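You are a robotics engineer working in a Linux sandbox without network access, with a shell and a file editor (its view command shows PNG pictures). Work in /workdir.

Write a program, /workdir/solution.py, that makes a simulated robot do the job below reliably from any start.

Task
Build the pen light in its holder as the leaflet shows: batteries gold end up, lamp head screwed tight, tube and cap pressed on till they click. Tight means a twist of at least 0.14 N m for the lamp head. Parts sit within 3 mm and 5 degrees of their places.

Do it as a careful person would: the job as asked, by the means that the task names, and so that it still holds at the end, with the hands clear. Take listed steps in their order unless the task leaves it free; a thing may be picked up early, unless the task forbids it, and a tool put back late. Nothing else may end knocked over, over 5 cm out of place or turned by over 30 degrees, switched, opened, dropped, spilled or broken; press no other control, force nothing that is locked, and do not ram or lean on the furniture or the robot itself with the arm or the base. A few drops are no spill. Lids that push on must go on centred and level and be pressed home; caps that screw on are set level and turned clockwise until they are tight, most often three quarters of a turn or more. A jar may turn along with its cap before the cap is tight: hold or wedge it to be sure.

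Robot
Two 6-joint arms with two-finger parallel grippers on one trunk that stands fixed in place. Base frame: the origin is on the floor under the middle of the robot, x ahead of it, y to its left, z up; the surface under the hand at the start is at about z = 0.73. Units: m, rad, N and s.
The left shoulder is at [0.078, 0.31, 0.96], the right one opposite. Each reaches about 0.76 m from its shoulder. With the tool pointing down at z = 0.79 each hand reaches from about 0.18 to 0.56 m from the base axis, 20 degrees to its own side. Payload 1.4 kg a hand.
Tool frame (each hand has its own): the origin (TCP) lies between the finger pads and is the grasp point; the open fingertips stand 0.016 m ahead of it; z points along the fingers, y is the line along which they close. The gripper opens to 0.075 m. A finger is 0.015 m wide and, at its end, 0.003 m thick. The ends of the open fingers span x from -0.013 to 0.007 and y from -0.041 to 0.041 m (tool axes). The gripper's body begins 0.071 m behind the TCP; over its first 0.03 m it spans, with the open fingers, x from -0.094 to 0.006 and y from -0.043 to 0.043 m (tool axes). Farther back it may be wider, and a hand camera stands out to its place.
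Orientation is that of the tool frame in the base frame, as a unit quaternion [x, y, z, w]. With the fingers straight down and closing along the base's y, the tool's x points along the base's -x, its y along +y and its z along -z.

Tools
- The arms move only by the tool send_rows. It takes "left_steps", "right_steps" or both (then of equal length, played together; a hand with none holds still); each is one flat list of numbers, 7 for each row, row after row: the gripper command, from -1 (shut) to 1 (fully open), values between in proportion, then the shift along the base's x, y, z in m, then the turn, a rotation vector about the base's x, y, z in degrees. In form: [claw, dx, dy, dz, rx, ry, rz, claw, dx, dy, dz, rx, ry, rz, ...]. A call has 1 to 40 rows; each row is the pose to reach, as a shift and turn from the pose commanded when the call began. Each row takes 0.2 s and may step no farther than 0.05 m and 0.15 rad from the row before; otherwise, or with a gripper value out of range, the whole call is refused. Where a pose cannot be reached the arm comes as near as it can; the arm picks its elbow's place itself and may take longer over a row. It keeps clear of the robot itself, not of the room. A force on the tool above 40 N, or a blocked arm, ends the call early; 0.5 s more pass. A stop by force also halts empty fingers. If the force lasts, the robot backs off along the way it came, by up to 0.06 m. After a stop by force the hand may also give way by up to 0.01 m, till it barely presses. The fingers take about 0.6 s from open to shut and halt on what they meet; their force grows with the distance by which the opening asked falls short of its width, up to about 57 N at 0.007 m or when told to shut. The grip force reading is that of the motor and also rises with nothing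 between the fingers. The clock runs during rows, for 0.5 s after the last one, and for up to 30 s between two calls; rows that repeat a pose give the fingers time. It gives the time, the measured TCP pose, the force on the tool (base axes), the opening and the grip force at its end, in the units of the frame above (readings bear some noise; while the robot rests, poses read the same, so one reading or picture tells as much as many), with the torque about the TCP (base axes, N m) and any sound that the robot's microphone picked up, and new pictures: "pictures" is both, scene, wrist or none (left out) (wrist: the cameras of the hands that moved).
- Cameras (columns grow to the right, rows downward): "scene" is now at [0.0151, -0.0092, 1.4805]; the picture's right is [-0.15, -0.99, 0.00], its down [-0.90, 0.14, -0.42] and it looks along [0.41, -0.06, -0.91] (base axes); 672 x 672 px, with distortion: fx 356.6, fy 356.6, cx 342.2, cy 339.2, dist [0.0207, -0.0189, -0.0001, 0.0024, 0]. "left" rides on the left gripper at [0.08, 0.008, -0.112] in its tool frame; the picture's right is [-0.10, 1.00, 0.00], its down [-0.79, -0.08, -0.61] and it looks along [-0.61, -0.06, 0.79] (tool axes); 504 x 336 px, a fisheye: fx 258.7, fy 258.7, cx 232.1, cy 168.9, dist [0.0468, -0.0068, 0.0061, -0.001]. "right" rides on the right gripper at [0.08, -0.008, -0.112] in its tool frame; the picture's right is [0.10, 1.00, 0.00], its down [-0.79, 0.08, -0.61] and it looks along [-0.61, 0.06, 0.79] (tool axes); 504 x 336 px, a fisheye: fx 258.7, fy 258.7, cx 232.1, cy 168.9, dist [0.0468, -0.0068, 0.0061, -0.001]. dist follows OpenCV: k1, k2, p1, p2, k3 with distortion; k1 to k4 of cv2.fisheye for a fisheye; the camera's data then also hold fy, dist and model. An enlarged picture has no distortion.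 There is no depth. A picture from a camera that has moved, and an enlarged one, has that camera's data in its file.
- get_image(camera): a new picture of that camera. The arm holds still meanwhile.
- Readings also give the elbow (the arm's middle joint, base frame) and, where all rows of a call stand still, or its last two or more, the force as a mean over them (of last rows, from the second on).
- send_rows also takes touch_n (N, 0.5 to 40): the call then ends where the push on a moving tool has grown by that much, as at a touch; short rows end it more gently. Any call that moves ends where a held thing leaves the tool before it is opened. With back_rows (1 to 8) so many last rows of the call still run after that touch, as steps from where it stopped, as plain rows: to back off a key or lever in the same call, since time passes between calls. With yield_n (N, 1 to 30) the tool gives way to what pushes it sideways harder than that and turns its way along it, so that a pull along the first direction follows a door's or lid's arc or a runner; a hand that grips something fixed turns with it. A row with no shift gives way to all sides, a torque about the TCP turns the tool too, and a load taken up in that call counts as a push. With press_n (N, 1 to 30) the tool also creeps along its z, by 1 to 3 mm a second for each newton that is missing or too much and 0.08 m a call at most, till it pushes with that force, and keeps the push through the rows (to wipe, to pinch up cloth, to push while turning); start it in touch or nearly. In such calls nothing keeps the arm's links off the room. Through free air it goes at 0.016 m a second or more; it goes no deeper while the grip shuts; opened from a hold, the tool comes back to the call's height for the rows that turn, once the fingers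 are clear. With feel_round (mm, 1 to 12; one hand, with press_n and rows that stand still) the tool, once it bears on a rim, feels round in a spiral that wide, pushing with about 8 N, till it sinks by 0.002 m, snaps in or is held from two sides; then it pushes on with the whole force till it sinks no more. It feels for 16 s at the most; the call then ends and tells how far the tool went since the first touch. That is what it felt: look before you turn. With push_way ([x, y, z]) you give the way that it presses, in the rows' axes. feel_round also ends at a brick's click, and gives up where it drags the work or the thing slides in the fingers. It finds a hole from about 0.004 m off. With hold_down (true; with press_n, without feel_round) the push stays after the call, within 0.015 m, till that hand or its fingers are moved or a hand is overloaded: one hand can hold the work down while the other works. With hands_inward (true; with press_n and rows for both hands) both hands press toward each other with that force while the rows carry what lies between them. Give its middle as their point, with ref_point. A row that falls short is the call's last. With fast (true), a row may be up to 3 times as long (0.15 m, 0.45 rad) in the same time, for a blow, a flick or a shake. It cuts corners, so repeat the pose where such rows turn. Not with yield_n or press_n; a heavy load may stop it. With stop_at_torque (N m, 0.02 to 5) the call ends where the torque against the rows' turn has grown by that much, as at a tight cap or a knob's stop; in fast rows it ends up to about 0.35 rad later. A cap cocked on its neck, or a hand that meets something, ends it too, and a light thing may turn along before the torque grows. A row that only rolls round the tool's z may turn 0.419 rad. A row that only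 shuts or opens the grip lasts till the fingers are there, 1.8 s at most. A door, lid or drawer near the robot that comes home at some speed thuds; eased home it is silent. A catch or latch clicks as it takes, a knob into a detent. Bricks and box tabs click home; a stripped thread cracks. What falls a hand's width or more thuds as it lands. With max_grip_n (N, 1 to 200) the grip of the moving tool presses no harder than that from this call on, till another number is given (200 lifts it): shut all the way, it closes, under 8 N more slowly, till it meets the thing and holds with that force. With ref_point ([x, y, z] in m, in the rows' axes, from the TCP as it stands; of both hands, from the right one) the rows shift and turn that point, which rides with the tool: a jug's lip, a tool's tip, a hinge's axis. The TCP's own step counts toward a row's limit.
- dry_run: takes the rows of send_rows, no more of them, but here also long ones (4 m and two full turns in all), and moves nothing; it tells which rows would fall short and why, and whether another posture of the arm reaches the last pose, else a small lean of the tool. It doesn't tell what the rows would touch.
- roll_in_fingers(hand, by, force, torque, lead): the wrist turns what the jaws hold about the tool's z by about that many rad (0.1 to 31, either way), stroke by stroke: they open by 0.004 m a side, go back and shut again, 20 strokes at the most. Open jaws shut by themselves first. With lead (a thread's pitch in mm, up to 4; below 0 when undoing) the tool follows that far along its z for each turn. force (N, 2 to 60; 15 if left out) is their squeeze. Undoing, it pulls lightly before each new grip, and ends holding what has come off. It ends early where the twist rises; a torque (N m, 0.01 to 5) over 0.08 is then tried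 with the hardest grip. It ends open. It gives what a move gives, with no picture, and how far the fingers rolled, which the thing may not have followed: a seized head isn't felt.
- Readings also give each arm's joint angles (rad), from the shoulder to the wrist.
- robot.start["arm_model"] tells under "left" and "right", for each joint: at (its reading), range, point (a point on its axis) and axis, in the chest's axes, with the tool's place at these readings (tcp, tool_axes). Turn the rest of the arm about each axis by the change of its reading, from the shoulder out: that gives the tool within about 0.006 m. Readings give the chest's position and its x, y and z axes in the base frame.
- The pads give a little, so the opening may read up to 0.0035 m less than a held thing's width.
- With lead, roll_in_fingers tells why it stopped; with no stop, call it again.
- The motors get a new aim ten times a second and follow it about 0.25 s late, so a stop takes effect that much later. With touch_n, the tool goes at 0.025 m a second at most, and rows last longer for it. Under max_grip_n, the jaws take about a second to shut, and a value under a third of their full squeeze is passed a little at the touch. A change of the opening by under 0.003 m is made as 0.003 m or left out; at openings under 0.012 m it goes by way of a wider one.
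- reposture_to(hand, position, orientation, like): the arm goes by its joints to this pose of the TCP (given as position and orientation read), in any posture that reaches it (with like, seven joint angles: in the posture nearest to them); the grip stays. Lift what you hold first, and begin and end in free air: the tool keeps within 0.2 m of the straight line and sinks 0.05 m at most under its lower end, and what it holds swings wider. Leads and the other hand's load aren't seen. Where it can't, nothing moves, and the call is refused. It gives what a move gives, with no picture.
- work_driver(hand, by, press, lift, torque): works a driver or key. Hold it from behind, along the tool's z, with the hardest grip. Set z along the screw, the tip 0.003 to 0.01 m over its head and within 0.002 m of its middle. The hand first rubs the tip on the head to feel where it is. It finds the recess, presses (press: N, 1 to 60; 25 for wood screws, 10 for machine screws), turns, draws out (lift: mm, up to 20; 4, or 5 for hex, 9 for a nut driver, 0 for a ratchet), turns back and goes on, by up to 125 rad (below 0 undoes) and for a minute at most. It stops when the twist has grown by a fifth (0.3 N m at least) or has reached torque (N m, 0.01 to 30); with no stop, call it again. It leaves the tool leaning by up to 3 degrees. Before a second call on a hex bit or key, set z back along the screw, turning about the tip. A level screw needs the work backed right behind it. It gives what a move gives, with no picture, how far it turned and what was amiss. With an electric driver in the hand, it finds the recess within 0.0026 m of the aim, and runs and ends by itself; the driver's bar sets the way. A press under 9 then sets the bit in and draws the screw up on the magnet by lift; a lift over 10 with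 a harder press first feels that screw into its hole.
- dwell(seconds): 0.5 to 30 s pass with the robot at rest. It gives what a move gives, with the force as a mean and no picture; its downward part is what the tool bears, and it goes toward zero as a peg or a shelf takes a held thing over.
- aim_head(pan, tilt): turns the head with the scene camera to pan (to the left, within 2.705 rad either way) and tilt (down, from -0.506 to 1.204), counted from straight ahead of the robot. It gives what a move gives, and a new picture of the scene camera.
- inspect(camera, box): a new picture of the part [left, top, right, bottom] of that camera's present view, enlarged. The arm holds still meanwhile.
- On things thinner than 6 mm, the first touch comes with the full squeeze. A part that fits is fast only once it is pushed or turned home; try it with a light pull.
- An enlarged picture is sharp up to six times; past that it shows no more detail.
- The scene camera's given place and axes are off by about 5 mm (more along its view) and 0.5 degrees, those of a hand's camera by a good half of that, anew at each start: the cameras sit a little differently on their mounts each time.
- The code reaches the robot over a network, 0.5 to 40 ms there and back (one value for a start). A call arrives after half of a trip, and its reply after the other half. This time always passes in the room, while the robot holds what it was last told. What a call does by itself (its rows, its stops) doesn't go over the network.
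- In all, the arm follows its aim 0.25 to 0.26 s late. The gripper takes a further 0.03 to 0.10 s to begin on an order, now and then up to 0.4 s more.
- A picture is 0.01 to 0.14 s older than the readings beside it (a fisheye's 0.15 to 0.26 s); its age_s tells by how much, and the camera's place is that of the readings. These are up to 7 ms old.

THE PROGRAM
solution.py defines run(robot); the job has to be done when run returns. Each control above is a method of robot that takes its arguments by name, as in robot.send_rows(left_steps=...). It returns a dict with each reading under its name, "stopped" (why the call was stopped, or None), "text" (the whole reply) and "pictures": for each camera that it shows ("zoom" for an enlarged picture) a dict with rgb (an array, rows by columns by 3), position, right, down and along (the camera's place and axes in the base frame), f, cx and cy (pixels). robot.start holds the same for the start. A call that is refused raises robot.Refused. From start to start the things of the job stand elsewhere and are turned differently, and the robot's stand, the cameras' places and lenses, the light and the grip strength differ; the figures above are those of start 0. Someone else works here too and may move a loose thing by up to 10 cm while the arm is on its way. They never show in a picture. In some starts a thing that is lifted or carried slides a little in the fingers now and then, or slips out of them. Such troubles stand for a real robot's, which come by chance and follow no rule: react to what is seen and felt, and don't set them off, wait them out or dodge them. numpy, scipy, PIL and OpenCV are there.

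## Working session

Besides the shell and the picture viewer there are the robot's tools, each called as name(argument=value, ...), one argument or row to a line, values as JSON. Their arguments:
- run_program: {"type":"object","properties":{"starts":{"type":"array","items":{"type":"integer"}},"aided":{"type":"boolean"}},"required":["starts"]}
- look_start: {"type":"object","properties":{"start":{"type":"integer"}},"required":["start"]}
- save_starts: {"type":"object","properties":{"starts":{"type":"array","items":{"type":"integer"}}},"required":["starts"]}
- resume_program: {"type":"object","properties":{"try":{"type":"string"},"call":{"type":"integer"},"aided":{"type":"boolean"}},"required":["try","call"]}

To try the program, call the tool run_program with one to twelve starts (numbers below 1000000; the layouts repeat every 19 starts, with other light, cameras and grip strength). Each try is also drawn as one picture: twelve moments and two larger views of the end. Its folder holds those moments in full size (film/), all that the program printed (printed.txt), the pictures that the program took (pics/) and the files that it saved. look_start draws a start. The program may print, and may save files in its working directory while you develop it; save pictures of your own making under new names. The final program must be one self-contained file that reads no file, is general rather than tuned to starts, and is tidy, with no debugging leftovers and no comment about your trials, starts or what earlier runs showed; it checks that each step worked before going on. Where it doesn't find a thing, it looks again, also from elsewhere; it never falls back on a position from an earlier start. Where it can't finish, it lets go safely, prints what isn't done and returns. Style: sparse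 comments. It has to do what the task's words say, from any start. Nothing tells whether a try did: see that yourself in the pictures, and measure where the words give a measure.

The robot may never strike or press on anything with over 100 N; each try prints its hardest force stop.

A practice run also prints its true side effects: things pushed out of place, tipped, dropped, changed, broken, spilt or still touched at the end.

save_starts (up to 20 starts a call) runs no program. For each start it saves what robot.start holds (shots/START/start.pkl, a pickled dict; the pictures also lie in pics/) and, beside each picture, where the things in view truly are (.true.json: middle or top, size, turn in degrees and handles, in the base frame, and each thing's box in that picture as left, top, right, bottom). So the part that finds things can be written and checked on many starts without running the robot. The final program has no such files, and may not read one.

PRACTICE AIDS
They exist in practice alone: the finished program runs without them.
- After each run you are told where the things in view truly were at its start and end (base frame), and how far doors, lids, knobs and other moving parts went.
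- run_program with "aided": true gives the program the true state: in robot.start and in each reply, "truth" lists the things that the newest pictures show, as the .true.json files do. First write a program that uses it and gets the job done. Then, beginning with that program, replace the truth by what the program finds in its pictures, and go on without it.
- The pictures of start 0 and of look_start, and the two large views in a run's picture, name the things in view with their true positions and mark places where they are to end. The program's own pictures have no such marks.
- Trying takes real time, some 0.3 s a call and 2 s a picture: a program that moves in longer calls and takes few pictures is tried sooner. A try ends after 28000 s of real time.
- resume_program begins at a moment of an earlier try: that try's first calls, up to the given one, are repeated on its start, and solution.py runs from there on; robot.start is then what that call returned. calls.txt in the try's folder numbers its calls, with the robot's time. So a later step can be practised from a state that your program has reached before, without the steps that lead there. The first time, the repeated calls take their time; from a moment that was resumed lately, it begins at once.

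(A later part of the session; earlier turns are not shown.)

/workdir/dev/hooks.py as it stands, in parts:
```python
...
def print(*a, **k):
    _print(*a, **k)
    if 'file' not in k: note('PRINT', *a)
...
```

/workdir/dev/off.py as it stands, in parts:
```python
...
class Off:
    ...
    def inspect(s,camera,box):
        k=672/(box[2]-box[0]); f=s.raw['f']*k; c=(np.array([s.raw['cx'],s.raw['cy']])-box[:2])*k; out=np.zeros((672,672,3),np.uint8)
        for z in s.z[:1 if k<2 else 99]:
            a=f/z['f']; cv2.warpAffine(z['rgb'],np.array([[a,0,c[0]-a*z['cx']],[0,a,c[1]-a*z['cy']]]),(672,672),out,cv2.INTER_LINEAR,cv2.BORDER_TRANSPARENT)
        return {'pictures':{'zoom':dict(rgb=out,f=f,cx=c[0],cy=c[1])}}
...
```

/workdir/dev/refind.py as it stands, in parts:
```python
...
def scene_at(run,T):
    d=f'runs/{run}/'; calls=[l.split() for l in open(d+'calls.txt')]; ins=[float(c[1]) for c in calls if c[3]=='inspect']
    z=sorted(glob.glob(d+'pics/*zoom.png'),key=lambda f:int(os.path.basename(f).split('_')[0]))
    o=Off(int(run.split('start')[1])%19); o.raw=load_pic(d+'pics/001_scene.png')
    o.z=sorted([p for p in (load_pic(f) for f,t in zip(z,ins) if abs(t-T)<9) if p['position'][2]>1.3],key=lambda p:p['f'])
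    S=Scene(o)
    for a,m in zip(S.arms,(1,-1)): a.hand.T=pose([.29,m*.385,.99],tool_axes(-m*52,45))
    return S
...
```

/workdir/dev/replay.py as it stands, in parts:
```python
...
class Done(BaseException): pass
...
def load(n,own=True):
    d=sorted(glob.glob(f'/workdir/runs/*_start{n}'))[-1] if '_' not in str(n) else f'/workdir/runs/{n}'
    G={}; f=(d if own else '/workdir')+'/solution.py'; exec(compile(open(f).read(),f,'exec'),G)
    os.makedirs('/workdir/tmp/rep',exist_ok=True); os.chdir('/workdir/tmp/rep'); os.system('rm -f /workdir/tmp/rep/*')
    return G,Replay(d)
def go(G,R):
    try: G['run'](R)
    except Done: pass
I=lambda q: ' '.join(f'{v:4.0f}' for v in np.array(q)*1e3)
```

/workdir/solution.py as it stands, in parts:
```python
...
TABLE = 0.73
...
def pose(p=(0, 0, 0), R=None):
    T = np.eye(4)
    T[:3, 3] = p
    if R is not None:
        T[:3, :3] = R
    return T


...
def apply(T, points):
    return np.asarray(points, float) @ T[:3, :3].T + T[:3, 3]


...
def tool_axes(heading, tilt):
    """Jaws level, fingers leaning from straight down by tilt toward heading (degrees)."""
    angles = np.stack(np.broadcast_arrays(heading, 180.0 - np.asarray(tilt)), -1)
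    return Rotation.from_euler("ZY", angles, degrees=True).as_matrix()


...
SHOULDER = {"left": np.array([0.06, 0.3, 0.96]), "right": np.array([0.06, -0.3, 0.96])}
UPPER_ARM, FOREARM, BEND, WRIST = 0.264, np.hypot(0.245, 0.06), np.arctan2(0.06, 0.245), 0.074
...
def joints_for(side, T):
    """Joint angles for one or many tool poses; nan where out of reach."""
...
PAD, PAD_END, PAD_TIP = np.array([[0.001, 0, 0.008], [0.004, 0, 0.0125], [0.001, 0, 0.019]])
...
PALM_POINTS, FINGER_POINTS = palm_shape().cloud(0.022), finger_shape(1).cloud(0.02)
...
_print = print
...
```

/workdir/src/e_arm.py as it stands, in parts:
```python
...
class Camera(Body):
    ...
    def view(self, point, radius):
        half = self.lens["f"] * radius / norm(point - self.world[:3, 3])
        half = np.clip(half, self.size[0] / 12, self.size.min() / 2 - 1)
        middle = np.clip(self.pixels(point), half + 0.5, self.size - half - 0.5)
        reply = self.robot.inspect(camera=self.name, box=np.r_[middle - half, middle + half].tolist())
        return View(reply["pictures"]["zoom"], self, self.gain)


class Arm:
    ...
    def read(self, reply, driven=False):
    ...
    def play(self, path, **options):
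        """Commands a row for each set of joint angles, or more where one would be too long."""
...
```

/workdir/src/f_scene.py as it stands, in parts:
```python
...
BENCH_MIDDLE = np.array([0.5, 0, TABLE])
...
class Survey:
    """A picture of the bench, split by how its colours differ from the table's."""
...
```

run_program(
  starts=[20,21,26,28,33,35],
  aided=true,
)

```text
start 20: the program ran to its end; ended at 1828 s after 853 calls; force stops 0; side effects: none; picture: runs/061_start20/film.png
truly, at the start (base frame, m): slim battery middle [0.383, 0.116, 0.757], turned -73.0 degrees; slim battery middle [0.394, 0.077, 0.757], turned -73.0 degrees; slim battery middle [0.406, 0.039, 0.757], turned -73.0 degrees; pink liner middle [0.563, -0.323, 0.78], turned 175.0 degrees; lamp head middle [0.523, 0.13, 0.748], turned -32.0 degrees; clear tube middle [0.548, -0.12, 0.747], turned -70.0 degrees; end cap middle [0.399, -0.115, 0.739], turned -66.0 degrees; battery block middle [0.394, 0.077, 0.739], turned -73.0 degrees; blue liner middle [0.49, -0.23, 0.79], turned -90.0 degrees; small parcel middle [0.575, -0.48, 0.76], turned 7.0 degrees; pen light grip middle [0.535, 0.0, 0.777], turned -90.0 degrees; peg block middle [0.535, -0.23, 0.744], turned -90.0 degrees
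truly, at the end (base frame, m): slim battery middle [0.543, 0.0, 0.803], turned -95.0 degrees; slim battery middle [0.531, 0.007, 0.803], turned -84.0 degrees; slim battery middle [0.531, -0.007, 0.803], turned -53.0 degrees; pink liner middle [0.534, 0.001, 0.89], turned -139.0 degrees; lamp head middle [0.535, 0.0, 0.827], turned -43.0 degrees; clear tube middle [0.535, 0.0, 0.889], turned 161.0 degrees; end cap middle [0.535, 0.0, 0.942], turned -24.0 degrees; blue liner middle [0.49, -0.23, 0.79], turned -90.0 degrees; small parcel middle [0.555, 0.47, 0.76], turned -6.0 degrees; small parcel middle [0.575, -0.48, 0.76], turned 7.0 degrees; peg block middle [0.535, -0.23, 0.744], turned -90.0 degrees; battery block middle [0.395, 0.076, 0.739], turned -74.0 degrees
Looking again: the lamp head is not where it was.
Looking again: the end cap slipped out of the fingers.
The pen light is built.

start 21: the program ran to its end; ended at 1389 s after 663 calls; force stops 0; side effects: none; picture: runs/061_start21/film.png
truly, at the start (base frame, m): slim battery middle [0.459, 0.2, 0.757], turned -81.0 degrees; slim battery middle [0.466, 0.16, 0.757], turned -81.0 degrees; slim battery middle [0.472, 0.121, 0.757], turned -81.0 degrees; pink liner middle [0.642, -0.197, 0.78], turned 102.0 degrees; lamp head middle [0.639, 0.11, 0.748], turned 146.0 degrees; clear tube middle [0.551, 0.131, 0.747], turned 11.0 degrees; end cap middle [0.363, 0.077, 0.739], turned 20.0 degrees; battery block middle [0.466, 0.16, 0.739], turned -81.0 degrees; pen light grip middle [0.535, 0.0, 0.777], turned -90.0 degrees; blue liner middle [0.49, -0.23, 0.79], turned -90.0 degrees; peg block middle [0.535, -0.23, 0.744], turned -90.0 degrees
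truly, at the end (base frame, m): slim battery middle [0.543, 0.0, 0.803], turned -106.0 degrees; slim battery middle [0.531, 0.007, 0.803], turned -122.0 degrees; slim battery middle [0.53, -0.006, 0.803], turned -116.0 degrees; pink liner middle [0.642, -0.197, 0.78], turned 102.0 degrees; lamp head middle [0.535, 0.0, 0.827], turned 136.0 degrees; clear tube middle [0.222, -0.315, 0.747], turned -1.0 degrees; end cap middle [0.333, 0.286, 0.75], turned 120.0 degrees; blue liner middle [0.49, -0.23, 0.79], turned -90.0 degrees; small parcel middle [0.555, 0.47, 0.76], turned -6.0 degrees; battery block middle [0.47, 0.159, 0.739], turned -83.0 degrees; small parcel middle [0.575, -0.48, 0.76], turned 7.0 degrees; peg block middle [0.535, -0.23, 0.744], turned -90.0 degrees
Looking again: the clear tube slipped out of the fingers.
Looking again: the clear tube slipped out of the fingers.
Looking again: no clear tube is to be seen.
Looking again: no clear tube is to be seen.
Looking again: no clear tube is to be seen.
Looking again: no clear tube is to be seen.
Looking again: no clear tube is to be seen.
Looking again: no clear tube is to be seen.
Stopped: the clear tube could not be fitted. Not fitted: clear tube, pink liner, end cap.

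start 26: the program ran to its end; ended at 1400 s after 645 calls; force stops 0; side effects: none; picture: runs/061_start26/film.png
truly, at the start (base frame, m): slim battery middle [0.47, 0.151, 0.757], turned -71.0 degrees; slim battery middle [0.483, 0.113, 0.757], turned -71.0 degrees; slim battery middle [0.495, 0.075, 0.757], turned -71.0 degrees; pink liner middle [0.656, -0.353, 0.78], turned -45.0 degrees; lamp head middle [0.518, -0.232, 0.748], turned 158.0 degrees; clear tube middle [0.41, -0.223, 0.747], turned -66.0 degrees; end cap middle [0.583, 0.03, 0.739], turned -114.0 degrees; blue liner middle [0.49, -0.33, 0.79], turned -90.0 degrees; small parcel middle [0.555, 0.37, 0.76], turned -6.0 degrees; peg block middle [0.535, -0.33, 0.744], turned -90.0 degrees; small parcel middle [0.575, -0.58, 0.76], turned 7.0 degrees
truly, at the end (base frame, m): slim battery middle [0.543, -0.099, 0.803], turned -107.0 degrees; slim battery middle [0.53, -0.094, 0.803], turned -80.0 degrees; slim battery middle [0.53, -0.106, 0.803], turned -43.0 degrees; pink liner middle [0.534, -0.1, 0.89], turned -23.0 degrees; lamp head middle [0.535, -0.1, 0.827], turned 179.0 degrees; clear tube middle [0.535, -0.1, 0.889], turned -147.0 degrees; end cap middle [0.535, -0.1, 0.942], turned -153.0 degrees; blue liner middle [0.49, -0.33, 0.79], turned -90.0 degrees; small parcel middle [0.555, 0.37, 0.76], turned -6.0 degrees; peg block middle [0.535, -0.33, 0.744], turned -90.0 degrees; battery block middle [0.485, 0.111, 0.739], turned -73.0 degrees; small parcel middle [0.575, -0.58, 0.76], turned 7.0 degrees; pen light grip middle [0.535, -0.1, 0.777], turned -90.0 degrees
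The pen light is built.

start 28: the program ran to its end; ended at 1842 s after 847 calls; force stops 0; side effects: none; picture: runs/061_start28/film.png
truly, at the start (base frame, m): slim battery middle [0.553, 0.285, 0.757], turned -82.0 degrees; slim battery middle [0.559, 0.245, 0.757], turned -82.0 degrees; slim battery middle [0.564, 0.205, 0.757], turned -82.0 degrees; pink liner middle [0.574, -0.061, 0.78], turned -4.0 degrees; lamp head middle [0.503, 0.137, 0.748], turned -97.0 degrees; clear tube middle [0.649, -0.049, 0.747], turned -157.0 degrees; end cap middle [0.55, -0.305, 0.739], turned 17.0 degrees; small parcel middle [0.575, -0.43, 0.76], turned 7.0 degrees; blue liner middle [0.49, -0.18, 0.79], turned -90.0 degrees; small parcel middle [0.555, 0.52, 0.76], turned -6.0 degrees; peg block middle [0.535, -0.18, 0.744], turned -90.0 degrees
truly, at the end (base frame, m): pink liner middle [0.536, 0.05, 0.89], turned 10.0 degrees; lamp head middle [0.535, 0.05, 0.827], turned -101.0 degrees; clear tube middle [0.535, 0.05, 0.889], turned 69.0 degrees; end cap middle [0.535, 0.05, 0.942], turned 47.0 degrees; blue liner middle [0.49, -0.18, 0.79], turned -90.0 degrees; small parcel middle [0.575, -0.43, 0.76], turned 7.0 degrees; small parcel middle [0.555, 0.52, 0.76], turned -6.0 degrees; battery block middle [0.559, 0.245, 0.739], turned -82.0 degrees; peg block middle [0.535, -0.18, 0.744], turned -90.0 degrees
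Looking again: the clear tube is not between the fingers.
Looking again: the end cap doesn't go in.
The pen light is built.

start 33: the program ran to its end; ended at 567 s after 216 calls; force stops 0; side effects: none; picture: runs/061_start33/film.png
truly, at the start (base frame, m): slim battery middle [0.489, 0.155, 0.757], turned -100.0 degrees; slim battery middle [0.482, 0.115, 0.757], turned -100.0 degrees; slim battery middle [0.475, 0.076, 0.757], turned -100.0 degrees; pink liner middle [0.624, -0.179, 0.78], turned -58.0 degrees; lamp head middle [0.741, -0.051, 0.748], turned 103.0 degrees; clear tube middle [0.359, -0.234, 0.747], turned 91.0 degrees; end cap middle [0.525, -0.177, 0.739], turned -89.0 degrees; battery block middle [0.482, 0.115, 0.739], turned -100.0 degrees; blue liner middle [0.49, -0.28, 0.79], turned -90.0 degrees; pen light grip middle [0.535, -0.05, 0.777], turned -90.0 degrees; small parcel middle [0.575, -0.53, 0.76], turned 7.0 degrees; peg block middle [0.535, -0.28, 0.744], turned -90.0 degrees; small parcel middle [0.555, 0.42, 0.76], turned -6.0 degrees
truly, at the end (base frame, m): slim battery middle [0.531, -0.056, 0.803], turned -118.0 degrees; slim battery middle [0.53, -0.043, 0.803], turned -104.0 degrees; slim battery middle [0.542, -0.05, 0.803], turned -117.0 degrees; pink liner middle [0.624, -0.179, 0.78], turned -58.0 degrees; lamp head middle [0.75, -0.048, 0.748], turned 85.0 degrees; clear tube middle [0.359, -0.234, 0.747], turned 91.0 degrees; end cap middle [0.525, -0.177, 0.739], turned -89.0 degrees; blue liner middle [0.49, -0.28, 0.79], turned -90.0 degrees; small parcel middle [0.555, 0.42, 0.76], turned -6.0 degrees; peg block middle [0.535, -0.28, 0.744], turned -90.0 degrees; small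 parcel middle [0.575, -0.53, 0.76], turned 7.0 degrees; battery block middle [0.483, 0.114, 0.739], turned -98.0 degrees
Looking again: the fingers don't get round the lamp head.
Looking again: the lamp head slipped out of the fingers.
Looking again: the lamp head can't be reached.
Looking again: the lamp head can't be reached.
Looking again: the lamp head can't be reached.
Looking again: the lamp head can't be reached.
Looking again: the lamp head can't be reached.
Stopped: the lamp head could not be fitted. Not fitted: lamp head, clear tube, pink liner, end cap.

start 35: the program ran to its end; ended at 1617 s after 761 calls; force stops 0; side effects: none; picture: runs/061_start35/film.png
truly, at the start (base frame, m): slim battery middle [0.525, 0.123, 0.757], turned -121.0 degrees; slim battery middle [0.505, 0.089, 0.757], turned -121.0 degrees; slim battery middle [0.484, 0.054, 0.757], turned -121.0 degrees; pink liner middle [0.684, -0.117, 0.78], turned -105.0 degrees; lamp head middle [0.545, -0.162, 0.748], turned 148.0 degrees; clear tube middle [0.374, -0.052, 0.747], turned 14.0 degrees; end cap middle [0.671, -0.226, 0.739], turned -71.0 degrees; blue liner middle [0.49, -0.28, 0.79], turned -90.0 degrees; small parcel middle [0.555, 0.42, 0.76], turned -6.0 degrees; pen light grip middle [0.535, -0.05, 0.777], turned -90.0 degrees; peg block middle [0.535, -0.28, 0.744], turned -90.0 degrees; battery block middle [0.505, 0.089, 0.739], turned -121.0 degrees
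truly, at the end (base frame, m): slim battery middle [0.533, -0.058, 0.803], turned -138.0 degrees; slim battery middle [0.532, -0.043, 0.803], turned -131.0 degrees; slim battery middle [0.544, -0.05, 0.803], turned -124.0 degrees; pink liner middle [0.535, -0.049, 0.89], turned -82.0 degrees; lamp head middle [0.535, -0.05, 0.827], turned 160.0 degrees; clear tube middle [0.535, -0.05, 0.889], turned 77.0 degrees; end cap middle [0.535, -0.05, 0.942], turned -52.0 degrees; blue liner middle [0.49, -0.28, 0.79], turned -90.0 degrees; small parcel middle [0.555, 0.42, 0.76], turned -6.0 degrees; peg block middle [0.535, -0.28, 0.744], turned -90.0 degrees; small parcel middle [0.575, -0.53, 0.76], turned 7.0 degrees; battery block middle [0.505, 0.088, 0.739], turned -121.0 degrees
The pen light is built.
```

```bash
cd /workdir; dev/u 061
```

```text
061_start20 292s head L 0.0 32: !v38l <the lamp head is not where it was.> 310s head R 0.0 32: d5.8 f0.08 tw15:0.21>0.19 0.21 0.28 0.29 0.33 ok[-12.0] 783s tube R 5.5 -52 R 0.5 112: 848s tube R 0.0 72: d5.5 ok[24.8] 946s cap L 0.2 48: d1.5 m13 d8.9 ok[100.9] H125.0 t180 <the end cap slipped out of the fingers.> off 1193s tube - R 0.5 -100: 1269s tube R 0.0 76: d1.5 d6.2 ok[24.8] 1398s cap L 0.2 48: d7.8 ok[102.2] H126.5 t0 off F14 ok[24.0] 1634s liner R 1.2 48: d4.8 d74.5 ok[6.1] 1727s cap L 0.2 48: d8.7 F18 ok[101.0] <The pen light is built.> 1826s
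061_start21 274s head L 0.0 32: d4.6 f0.10 tw15:0.11>0.24 0.27 0.32 0.26 0.68 ok[-12.0] 757s tube L 2.0 68: <the clear tube slipped out of the fingers.> !v53l !v54r !v55s NOT[0.0 0.0 24.0] 799s tube L 5.2 60 L 1.2 128: 885s tube R 0.0 76: d6.3 ok[24.7] 965s cap R 0.2 48: d6.3 ok[100.8] H125.1 t180 off 1137s tube - R 0.5 -96: <the clear tube slipped out of the fingers.> !v94l !v95r !v96s NOT[0.0 0.0 24.0] !v97s !v98s !v99s !v100s !v101s <no clear tube is to be seen.> !v103l !v104r !v105s NOT[0.0 0.0 24.0] !v106s !v107s !v108s !v109s <no clear tube is to be seen.> !v110l !v111r !v112s NOT[0.0 0.0 24.0] !v113s !v114s !v115s !v116s !v117s !v118s <no clear tube is to be seen.> !v119l !v120r !v121s NOT[0.0 0.0 24.0] !v122s !v123s !v124s !v125s !v126s <no clear tube is to be seen.> !v127l !v128r !v129s NOT[0.0 0.0 24.0] !v130s !v131s !v132s !v133s !v134s <no clear tube is to be seen.> !v135l !v136r !v137s NOT[0.0 0.0 24.0] !v138s !v139s !v140s !v141s <no clear tube is to be seen.> !v142l !v143r !v144s NOT[0.0 0.0 24.0] <Stopped: the clear tube could not be fitted. Not fitted: clear tube, pink liner, end cap.> 1388s
061_start26 359s head R 0.0 24: d4.8 f0.07 tw15:0.29>0.26 0.36 ok[-12.1] 777s tube R 0.1 76: d6.1 ok[24.8] 868s cap L 0.2 48: d-0.2 d9.4 ok[102.1] H126.5 t0 off F22 ok[21.6] 1152s liner R 0.7 40: d8.3 d74.3 ok[7.4] 1266s cap R 0.1 28: d-0.5 d6.4 F14 ok[100.7] <The pen light is built.> 1398s
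061_start28 306s head L 0.0 32: d5.8 f0.11 tw15:0.45>0.26 0.48 ok[-11.9] 751s tube R 11.1 88 R 8.3 88: !v53r <the clear tube is not between the fingers.> 808s tube L 10.2 -40 L 3.5 -40: 896s tube R 0.0 76: d6.1 ok[24.8] 984s cap R 0.2 48: m11 d9.8 ok[102.2] H126.6 t0 off F10 ok[24.0] 1241s liner L 0.9 44: m14 d8.3 d72.8 ok[8.1] 1382s cap R 0.2 48: d-0.1(2.7) d-0.2(2.1) m10 d1.9 m15 d2.3(-0.4) d0.2 d-0.1 <the end cap doesn't go in.> 1733s cap R 0.2 48: d3.8 F18 ok[100.9] <The pen light is built.> 1840s
061_start33 285s head R 16.2 60 R 9.4 60: <the fingers don't get round the lamp head.> 368s head R 20.1 60 R 13.3 60: <the lamp head slipped out of the fingers.> !v45l !v46r NOT[-1.2 1.3 -27.5] 444s head -: <the lamp head can't be reached.> 444s head -: <the lamp head can't be reached.> 444s head -: <the lamp head can't be reached.> 444s head -: <the lamp head can't be reached.> 444s head -: <the lamp head can't be reached.> <Stopped: the lamp head could not be fitted. Not fitted: lamp head, clear tube, pink liner,> 444s
061_start35 311s head R 0.0 36: d5.6 f0.05 tw15:0.31>0.12 0.30 0.36 ok[-11.9] 738s tube R 0.0 72: d4.9 ok[22.4] 820s cap R 0.2 48: d8.1 ok[100.8] H125.1 t180 off 998s tube - L 0.5 -100: 1074s tube L 0.0 76: d6.3 ok[24.5] 1173s cap R 0.2 48: d5.8 ok[102.2] H126.6 t0 off F22 ok[22.6] 1390s liner R 1.4 48: d7.7 d69.5 ok[7.9] 1505s cap L 0.0 80: d6.1 F14 ok[100.9] <The pen light is built.> 1615s
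```

```bash
cd /workdir && dev/t 33 284 445 | cut -c1-420 | head -12; ls -d runs/*_start14; W=450 dev/m2 33:38 33:39 33:43 33:44
```

```text
285s v39 s grip 0.92/263 [-0.1 -0.1 0.0] | gold [np.float64(1.0), np.float64(1.0), np.float64(1.0)] | seated True [-3.8 -6.5 -40.0] [0.0 0.0] | TRUE tube [359, -234, 747] y91 t90 iner [490, -280, 790] y-90 t0 cap [525, -177, 739] y-89 t0 | PLAN lamp head right 16.2 60 [545, -54, 815] right 9.4 60 [360, -382, 749]
326s v40 r head 0.81/113 [-1.4 -4.8 -0.1] * 
332s v41 r head 0.78/116 [-0.4 0.4 0.0] * | [-0.9 -2.0] 12.5 0.60 | [1.5 0.3] 4.9 0.60 | [-1.4 -0.6] 14.6 0.40 | [-0.6 -0.3] 13.1 0.20 | grasp error [2.4 0.6 11.5 0.4 -0.8 2.0] | PRINT Looking again: the fingers don't get round the lamp head. | try lamp head [751.1 -53.9 747.8] -0:0.02/0.46 1:0.78/0.67 -1:0.81/0.54
368s v42 s head 0.89/125 [1.6 -1.6 0.1] | found lamp head [752.5 -55.3 747.8] 0 1 | PLAN lamp head right 20.1 60 [544, -54, 815] right 13.3 60 [360, -382, 749]
407s v43 r head 0.79/115 [-1.8 -2.6 -1.1] * 
413s v44 r head 0.76/113 [0.8 -1.1 2.1] * | [-0.3 -1.8] 12.3 0.40 | [-0.0 -0.4] 10.9 0.30 | grasp error [0.1 -0.1 0.2 -0.0 -0.2 -1.5] | width 36.3 | TEXT stopped in row 7 (right hand): the held thing left the tool; the coanded pose is now the measured | rebased [2, 0, 0, 0, -2, 2] | PRINT Looking again: the lamp head slipped out of the fingers.
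444s v45 l grip 0.99/146 0.29/97 [3.0 3.2 -3.3] * REJECTED
444s v46 r grip 0.97/150 0.17/29 [2.2 -0.6 -18.0] * REJECTED
444s v47 s grip 0.89/163 0.57/72 [-1.4 1.2 -15.4] | seated False [-1.2 1.3 -27.5] [-1.9 0.2] | try lamp head [761.6 -50.4 747.8] -0:0.81/0.58 1:0.78/0.66 -1:0.70/0.57
444s v48 s head 0.89/125 [0.3 -1.3 0.1] | found lamp head [761.9 -51.5 747.8] 0 1 | PLAN lamp head - - | PRINT Looking again: the lamp head can't be reached. | try lamp head [761.6 -50.2 747.8] -0:0.83/0.58 1:0.78/0.66 -1:0.73/0.55
444s v49 s head 0.89/125 [0.3 -1.3 0.1] | found lamp head [761.9 -51.4 747.8] 0 1 | PLAN lamp head - - | PRINT Looking again: the lamp head can't be reached. | try lamp head [761.5 -50.3 747.7] -0:0.89/0.59 1:0.79/0.67 -1:0.76/0.57
444s v50 s head 0.90/125 [0.3 -1.1 0.0] | found lamp head [761.8 -51.2 747.8] 0 1 | PLAN lamp head - - | PRINT Looking again: the lamp head can't be reached. | try lamp head [761.4 -50.1 747.8] -0:0.06/0.42 1:0.78/0.67 -1:0.70/0.56
runs/027_start14
runs/028_start14
runs/032_start14
runs/035_start14
```

View /workdir/tmp/a.png

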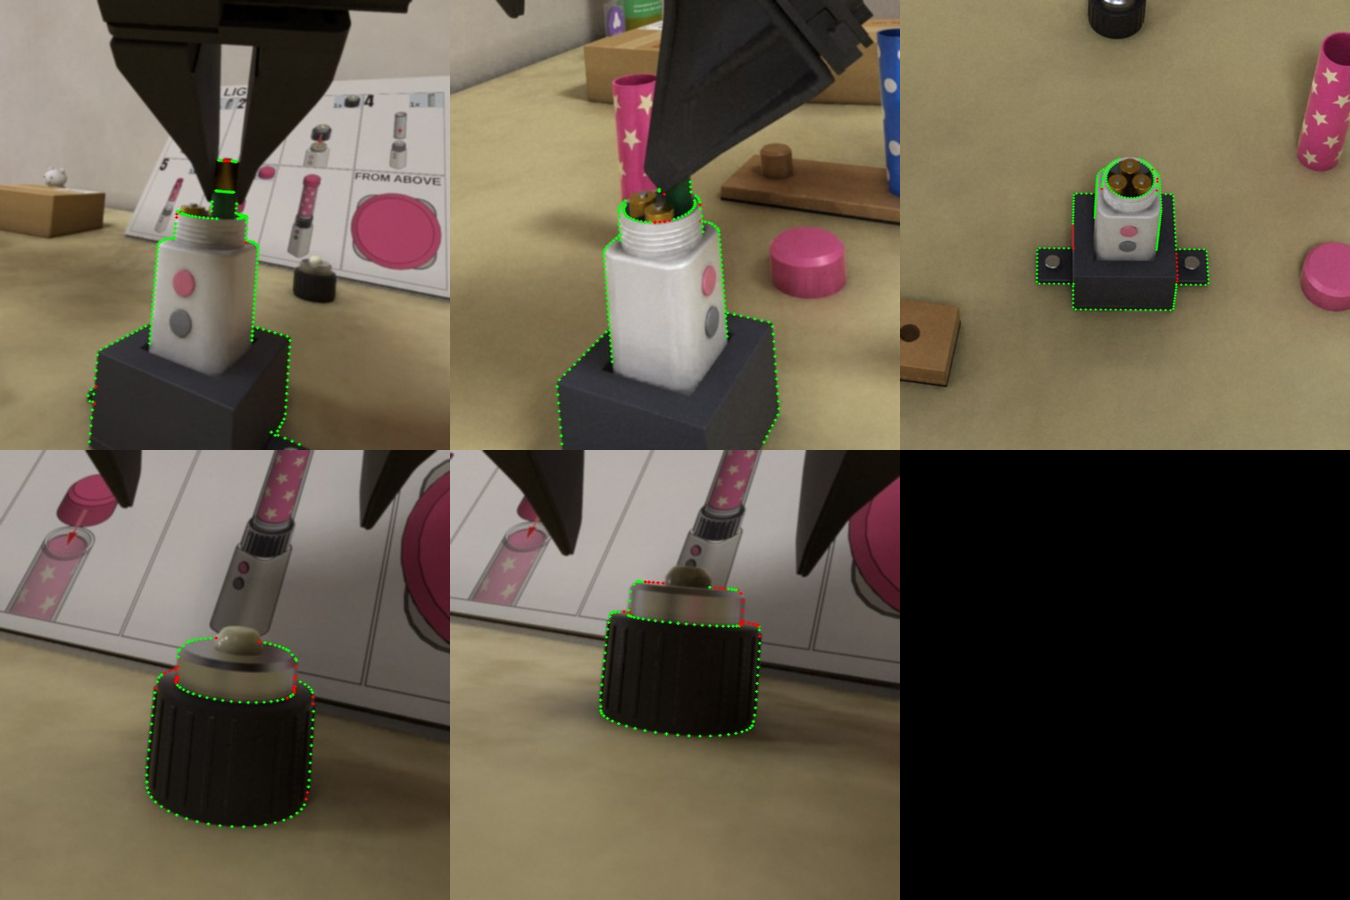

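```bash
cd /workdir && cat > tmp/l.py <<'EOF'
exec(open('/workdir/dev/replay.py').read())
G,R=load(sys.argv[1]); A=G['Arm']; play=A.play; t0,t1=map(float,sys.argv[2:4])
def p(s,path,**k):
    import inspect
    play(s,path,**k); t=G['_S']['t']
    if t>t1: raise Done()
    if t>t0: print(f'{t:.0f}',[f.function for f in inspect.stack() if f.function not in('move','follow')][1][:7].ljust(7),'q',I(s.q),' lead',I(s.aim-s.q),' sag',I(s.sag[1:4]),' z',I([s.hand.T[2,3]]))
A.play=p; G['note']=lambda *a:0; G['Scene'].confirm=G['_confirm']; go(G,R)
EOF
python3 tmp/l.py 061_start33 322 364
```

```text
324 sweep   q  325 1426  524  136  108  -49  lead    3   10   32   -7   -1    2  sag   -5   -1   -4  z  808
326 catch_u q  325 1422  557  136  108  -49  lead    3   14   24   -7   -1    2  sag   -5   -1   -4  z  796
328 slide   q  314 1422  559  122  147  -77  lead   -8   17   29  -25   17  -12  sag   -5   -1   -4  z  798
329 catch_u q  314 1422  574  110  147  -77  lead   -8   17   24  -13   17  -12  sag   -5   -1   -4  z  794
331 slide   q  314 1478  525   94  143  -70  lead    2   23   -5  -32  -10   11  sag   -5   -1   -4  z  779
332 catch_u q  318 1478  525   84  143  -70  lead   -2   23   -5  -30  -10   11  sag   -5   -1   -4  z  781
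336 settle  q  318 1478  534  103  135  -70  lead   -0   -5  -10   -8    0    0  sag   -5   -1   -4  z  774
341 settle  q  318 1478  517   91  135  -70  lead   -0   -5   16   -8    1    0  sag   -5   -1   -6  z  783
345 settle  q  318 1478  517   99  135  -70  lead   -0   -5   -1   -0    1    0  sag   -5   -1   -7  z  782
347 lower   q  318 1477  517   99  135  -70  lead   -0   27   -1   -3    1    0  sag   -5   -1   -3  z  783
348 lower   q  318 1494  517   99  135  -70  lead   -0   30   -1   -3    1    0  sag   -5   -1   -3  z  771
350 lower   q  318 1492  517   99  135  -70  lead   -0   35   -1   -3    1    0  sag   -5   -1   -3  z  772
352 lower   q  318 1492  522   99  135  -70  lead   -0   40   -6   -3    1    0  sag   -5   -1   -3  z  770
354 lower   q  318 1517  511   99  135  -70  lead   -0   18    5   -3    1    0  sag   -5   -1   -3  z  757
Looking again: the fingers don't get round the lamp head.
356 slide   q  318 1438  548  150  135  -70  lead   -0  -46   27   10    1    0  sag   -5   -1   -3  z  787
357 catch_u q  318 1438  548  159  135  -70  lead   -0  -57   35    1    1    0  sag   -5   -1   -3  z  785
358 catch_u q  318 1419  571  159  135  -70  lead   -0  -50   20    1    1    0  sag   -5   -1   -3  z  789
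```

```bash
cd /workdir && python3 - <<'EOF'
exec(open('solution.py').read())
for x in (.741,.750):
  for h,pad,nm in ((.015,PAD,'pad15'),(.02,PAD_END,'end20'),(.023,PAD_END,'end23'),(.03,PAD_END,'end30')):
    o=[]
    for t in (52,54,56,58,60,62,64):
        p=np.array([x,-.051,TABLE+h]); d=p-SHOULDER['right']; R=tool_axes(np.degrees(np.arctan2(d[1],d[0])),t); T=pose(p-R@pad,R)
        q=joints_for('right',T); o.append(f'{t}: e{q[2]-BEND:.2f} c{1e3*(apply(T,PALM_POINTS)[:,2].min()-TABLE):.0f}')
    _print(x,nm,*o,sep=' | ')
EOF
grep -h "PLAN lamp\|width 3\|width 2" runs/035_start14/log.txt runs/032_start14/log.txt | head -8
python3 - <<'EOF'
import json,numpy as np
L=json.load(open('/workdir/dev/layouts.json'))
o=[(round(min(np.hypot(t['centre'][0]-.06,t['centre'][1]-s) for s in(.3,-.3)),3),k,t['name']) for k,v in L.items() for t in v if t['name'] in('lamp head','end cap','clear tube','pink liner')]
print([(float(a),b,c) for a,b,c in sorted(o)[::-1][:10]])
EOF
```

```text
0.741 | pad15 | 52: enan c11 | 54: enan c6 | 56: enan c1 | 58: enan c-4 | 60: e0.13 c-9 | 62: e0.30 c-14 | 64: e0.40 c-19
0.741 | end20 | 52: enan c21 | 54: enan c16 | 56: enan c11 | 58: enan c6 | 60: e0.26 c1 | 62: e0.38 c-4 | 64: e0.47 c-10
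0.741 | end23 | 52: enan c24 | 54: enan c19 | 56: enan c14 | 58: enan c9 | 60: e0.27 c4 | 62: e0.39 c-1 | 64: e0.48 c-7
0.741 | end30 | 52: enan c31 | 54: enan c26 | 56: enan c21 | 58: enan c16 | 60: e0.28 c11 | 62: e0.40 c6 | 64: e0.49 c0
0.75 | pad15 | 52: enan c11 | 54: enan c6 | 56: enan c1 | 58: enan c-4 | 60: enan c-9 | 62: enan c-14 | 64: e0.17 c-19
0.75 | end20 | 52: enan c21 | 54: enan c16 | 56: enan c11 | 58: enan c6 | 60: enan c1 | 62: e0.13 c-4 | 64: e0.30 c-10
0.75 | end23 | 52: enan c24 | 54: enan c19 | 56: enan c14 | 58: enan c9 | 60: enan c4 | 62: e0.14 c-1 | 64: e0.31 c-7
0.75 | end30 | 52: enan c31 | 54: enan c26 | 56: enan c21 | 58: enan c16 | 60: enan c11 | 62: e0.17 c6 | 64: e0.32 c0
1001s width 38.6mm
[(0.725, '14', 'lamp head'), (0.689, '15', 'pink liner'), (0.683, '18', 'pink liner'), (0.683, '13', 'lamp head'), (0.683, '10', 'lamp head'), (0.659, '8', 'pink liner'), (0.65, '16', 'pink liner'), (0.642, '3', 'clear tube'), (0.64, '9', 'clear tube'), (0.633, '10', 'clear tube')]grep: runs/035_start14/log.txt: No such file or directory
```

```bash
cd /workdir && dev/t 21 1137 1235 | cut -c1-330 | head -12; python3 - <<'EOF'
import sys; sys.argv=['x']
exec(open('/workdir/dev/refind.py').read().split("\nif __name__")[0])
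S=scene_at('061_start21',1357); 
d='runs/061_start21/'; calls=[l.split() for l in open(d+'calls.txt')]; print(sorted(set(int(float(c[1])) for c in calls if c[3]=='inspect' and float(c[1])>1150)))
sv=Survey(S.camera.view(BENCH_MIDDLE,.56)); im=np.clip(sv.view.rgb,0,255).astype(np.uint8); m=im.copy(); m[sv.masks['glass']]=(0,0,255)
from PIL import Image; Image.fromarray(np.hstack([im,m])).save('tmp/a.png')
EOF
```

```text
1137s GAUGE TRUE tube [535, 0, 890] y-100 t180 cap [333, 286, 750] y120 t90
1137s v88 l tube 0.78/471 0.26/68 [1.0 -1.7 -8.1] * REJECTED
1137s v89 r tube 0.80/499 0.21/68 [0.0 0.6 7.5] * REJECTED
1137s v90 s tube 0.81/531 0.16/68 [1.4 0.7 10.1] REJECTED | seated False [0.0 0.0 101.0] [0.0 0.0] | PLAN clear tube - right 0.5 -96 [320, -264, 747]
1171s v91 r tube 0.80/257 [0.9 0.0 -0.3] * 
1176s v92 r tube 0.85/298 [0.4 -0.0 -0.2] * | [0.4 -1.1] 10.2 0.20 | grasp error [0.8 -0.9 2.9 0.2 -0.3 0.0] | width 32.5
1184s v93 r tube 0.84/285 [-0.3 0.5 1.5] * | in hand [-4.3 0.6 -0.6 0.1 -2.9 -0.5] | TEXT stopped in row 36 (right hand): the held thing left the tool; the coanded pose is now the measure | rebased [0, 0, 0, 0, 0, 0] | PRINT Looking again: the clear tube slipped out of the fingers.
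1202s v94 l head 0.97/246 0.39/288 [1.0 -0.8 -3.9] * REJECTED
1202s v95 r head 0.95/249 0.28/195 [1.5 0.3 -3.6] * REJECTED
1202s v96 s head 0.85/299 0.20/304 [0.2 -0.0 -0.3] REJECTED | seated False [0.0 0.0 24.0] [0.0 0.0] | try clear tube [694.1 -81.0 746.9] 0:-0.13/0.50
1202s v97 s tube 0.43/306 [6.1 3.9 0.1] REJECTED | try clear tube [737.1 238.4 746.9] 0:-0.38/0.27 | try clear tube [774.0 280.1 746.9] 0:-0.50/0.43 1:-0.69/0.20
1202s v98 s tube 0.25/330 [9.3 -2.5 0.2] REJECTED | try clear tube [706.5 -11.0 746.9] 0:-0.35/0.28 | try clear tube [724.1 -123.7 746.9] -0:-0.52/0.40
[1170, 1175, 1183, 1201, 1202, 1203, 1204, 1205, 1206, 1210, 1217, 1224, 1230, 1233, 1234, 1235, 1236, 1237, 1241, 1248, 1254, 1261, 1264, 1265, 1266, 1267, 1268, 1272, 1279, 1285, 1291, 1294, 1295, 1296, 1297, 1298, 1299, 1303, 1310, 1316, 1322, 1325, 1326, 1327, 1328, 1329, 1330, 1334, 1341, 1347, 1354, 1356, 1357, 1358, 1359, 1360, 1365, 1371, 1378, 1384, 1387, 1388]
```

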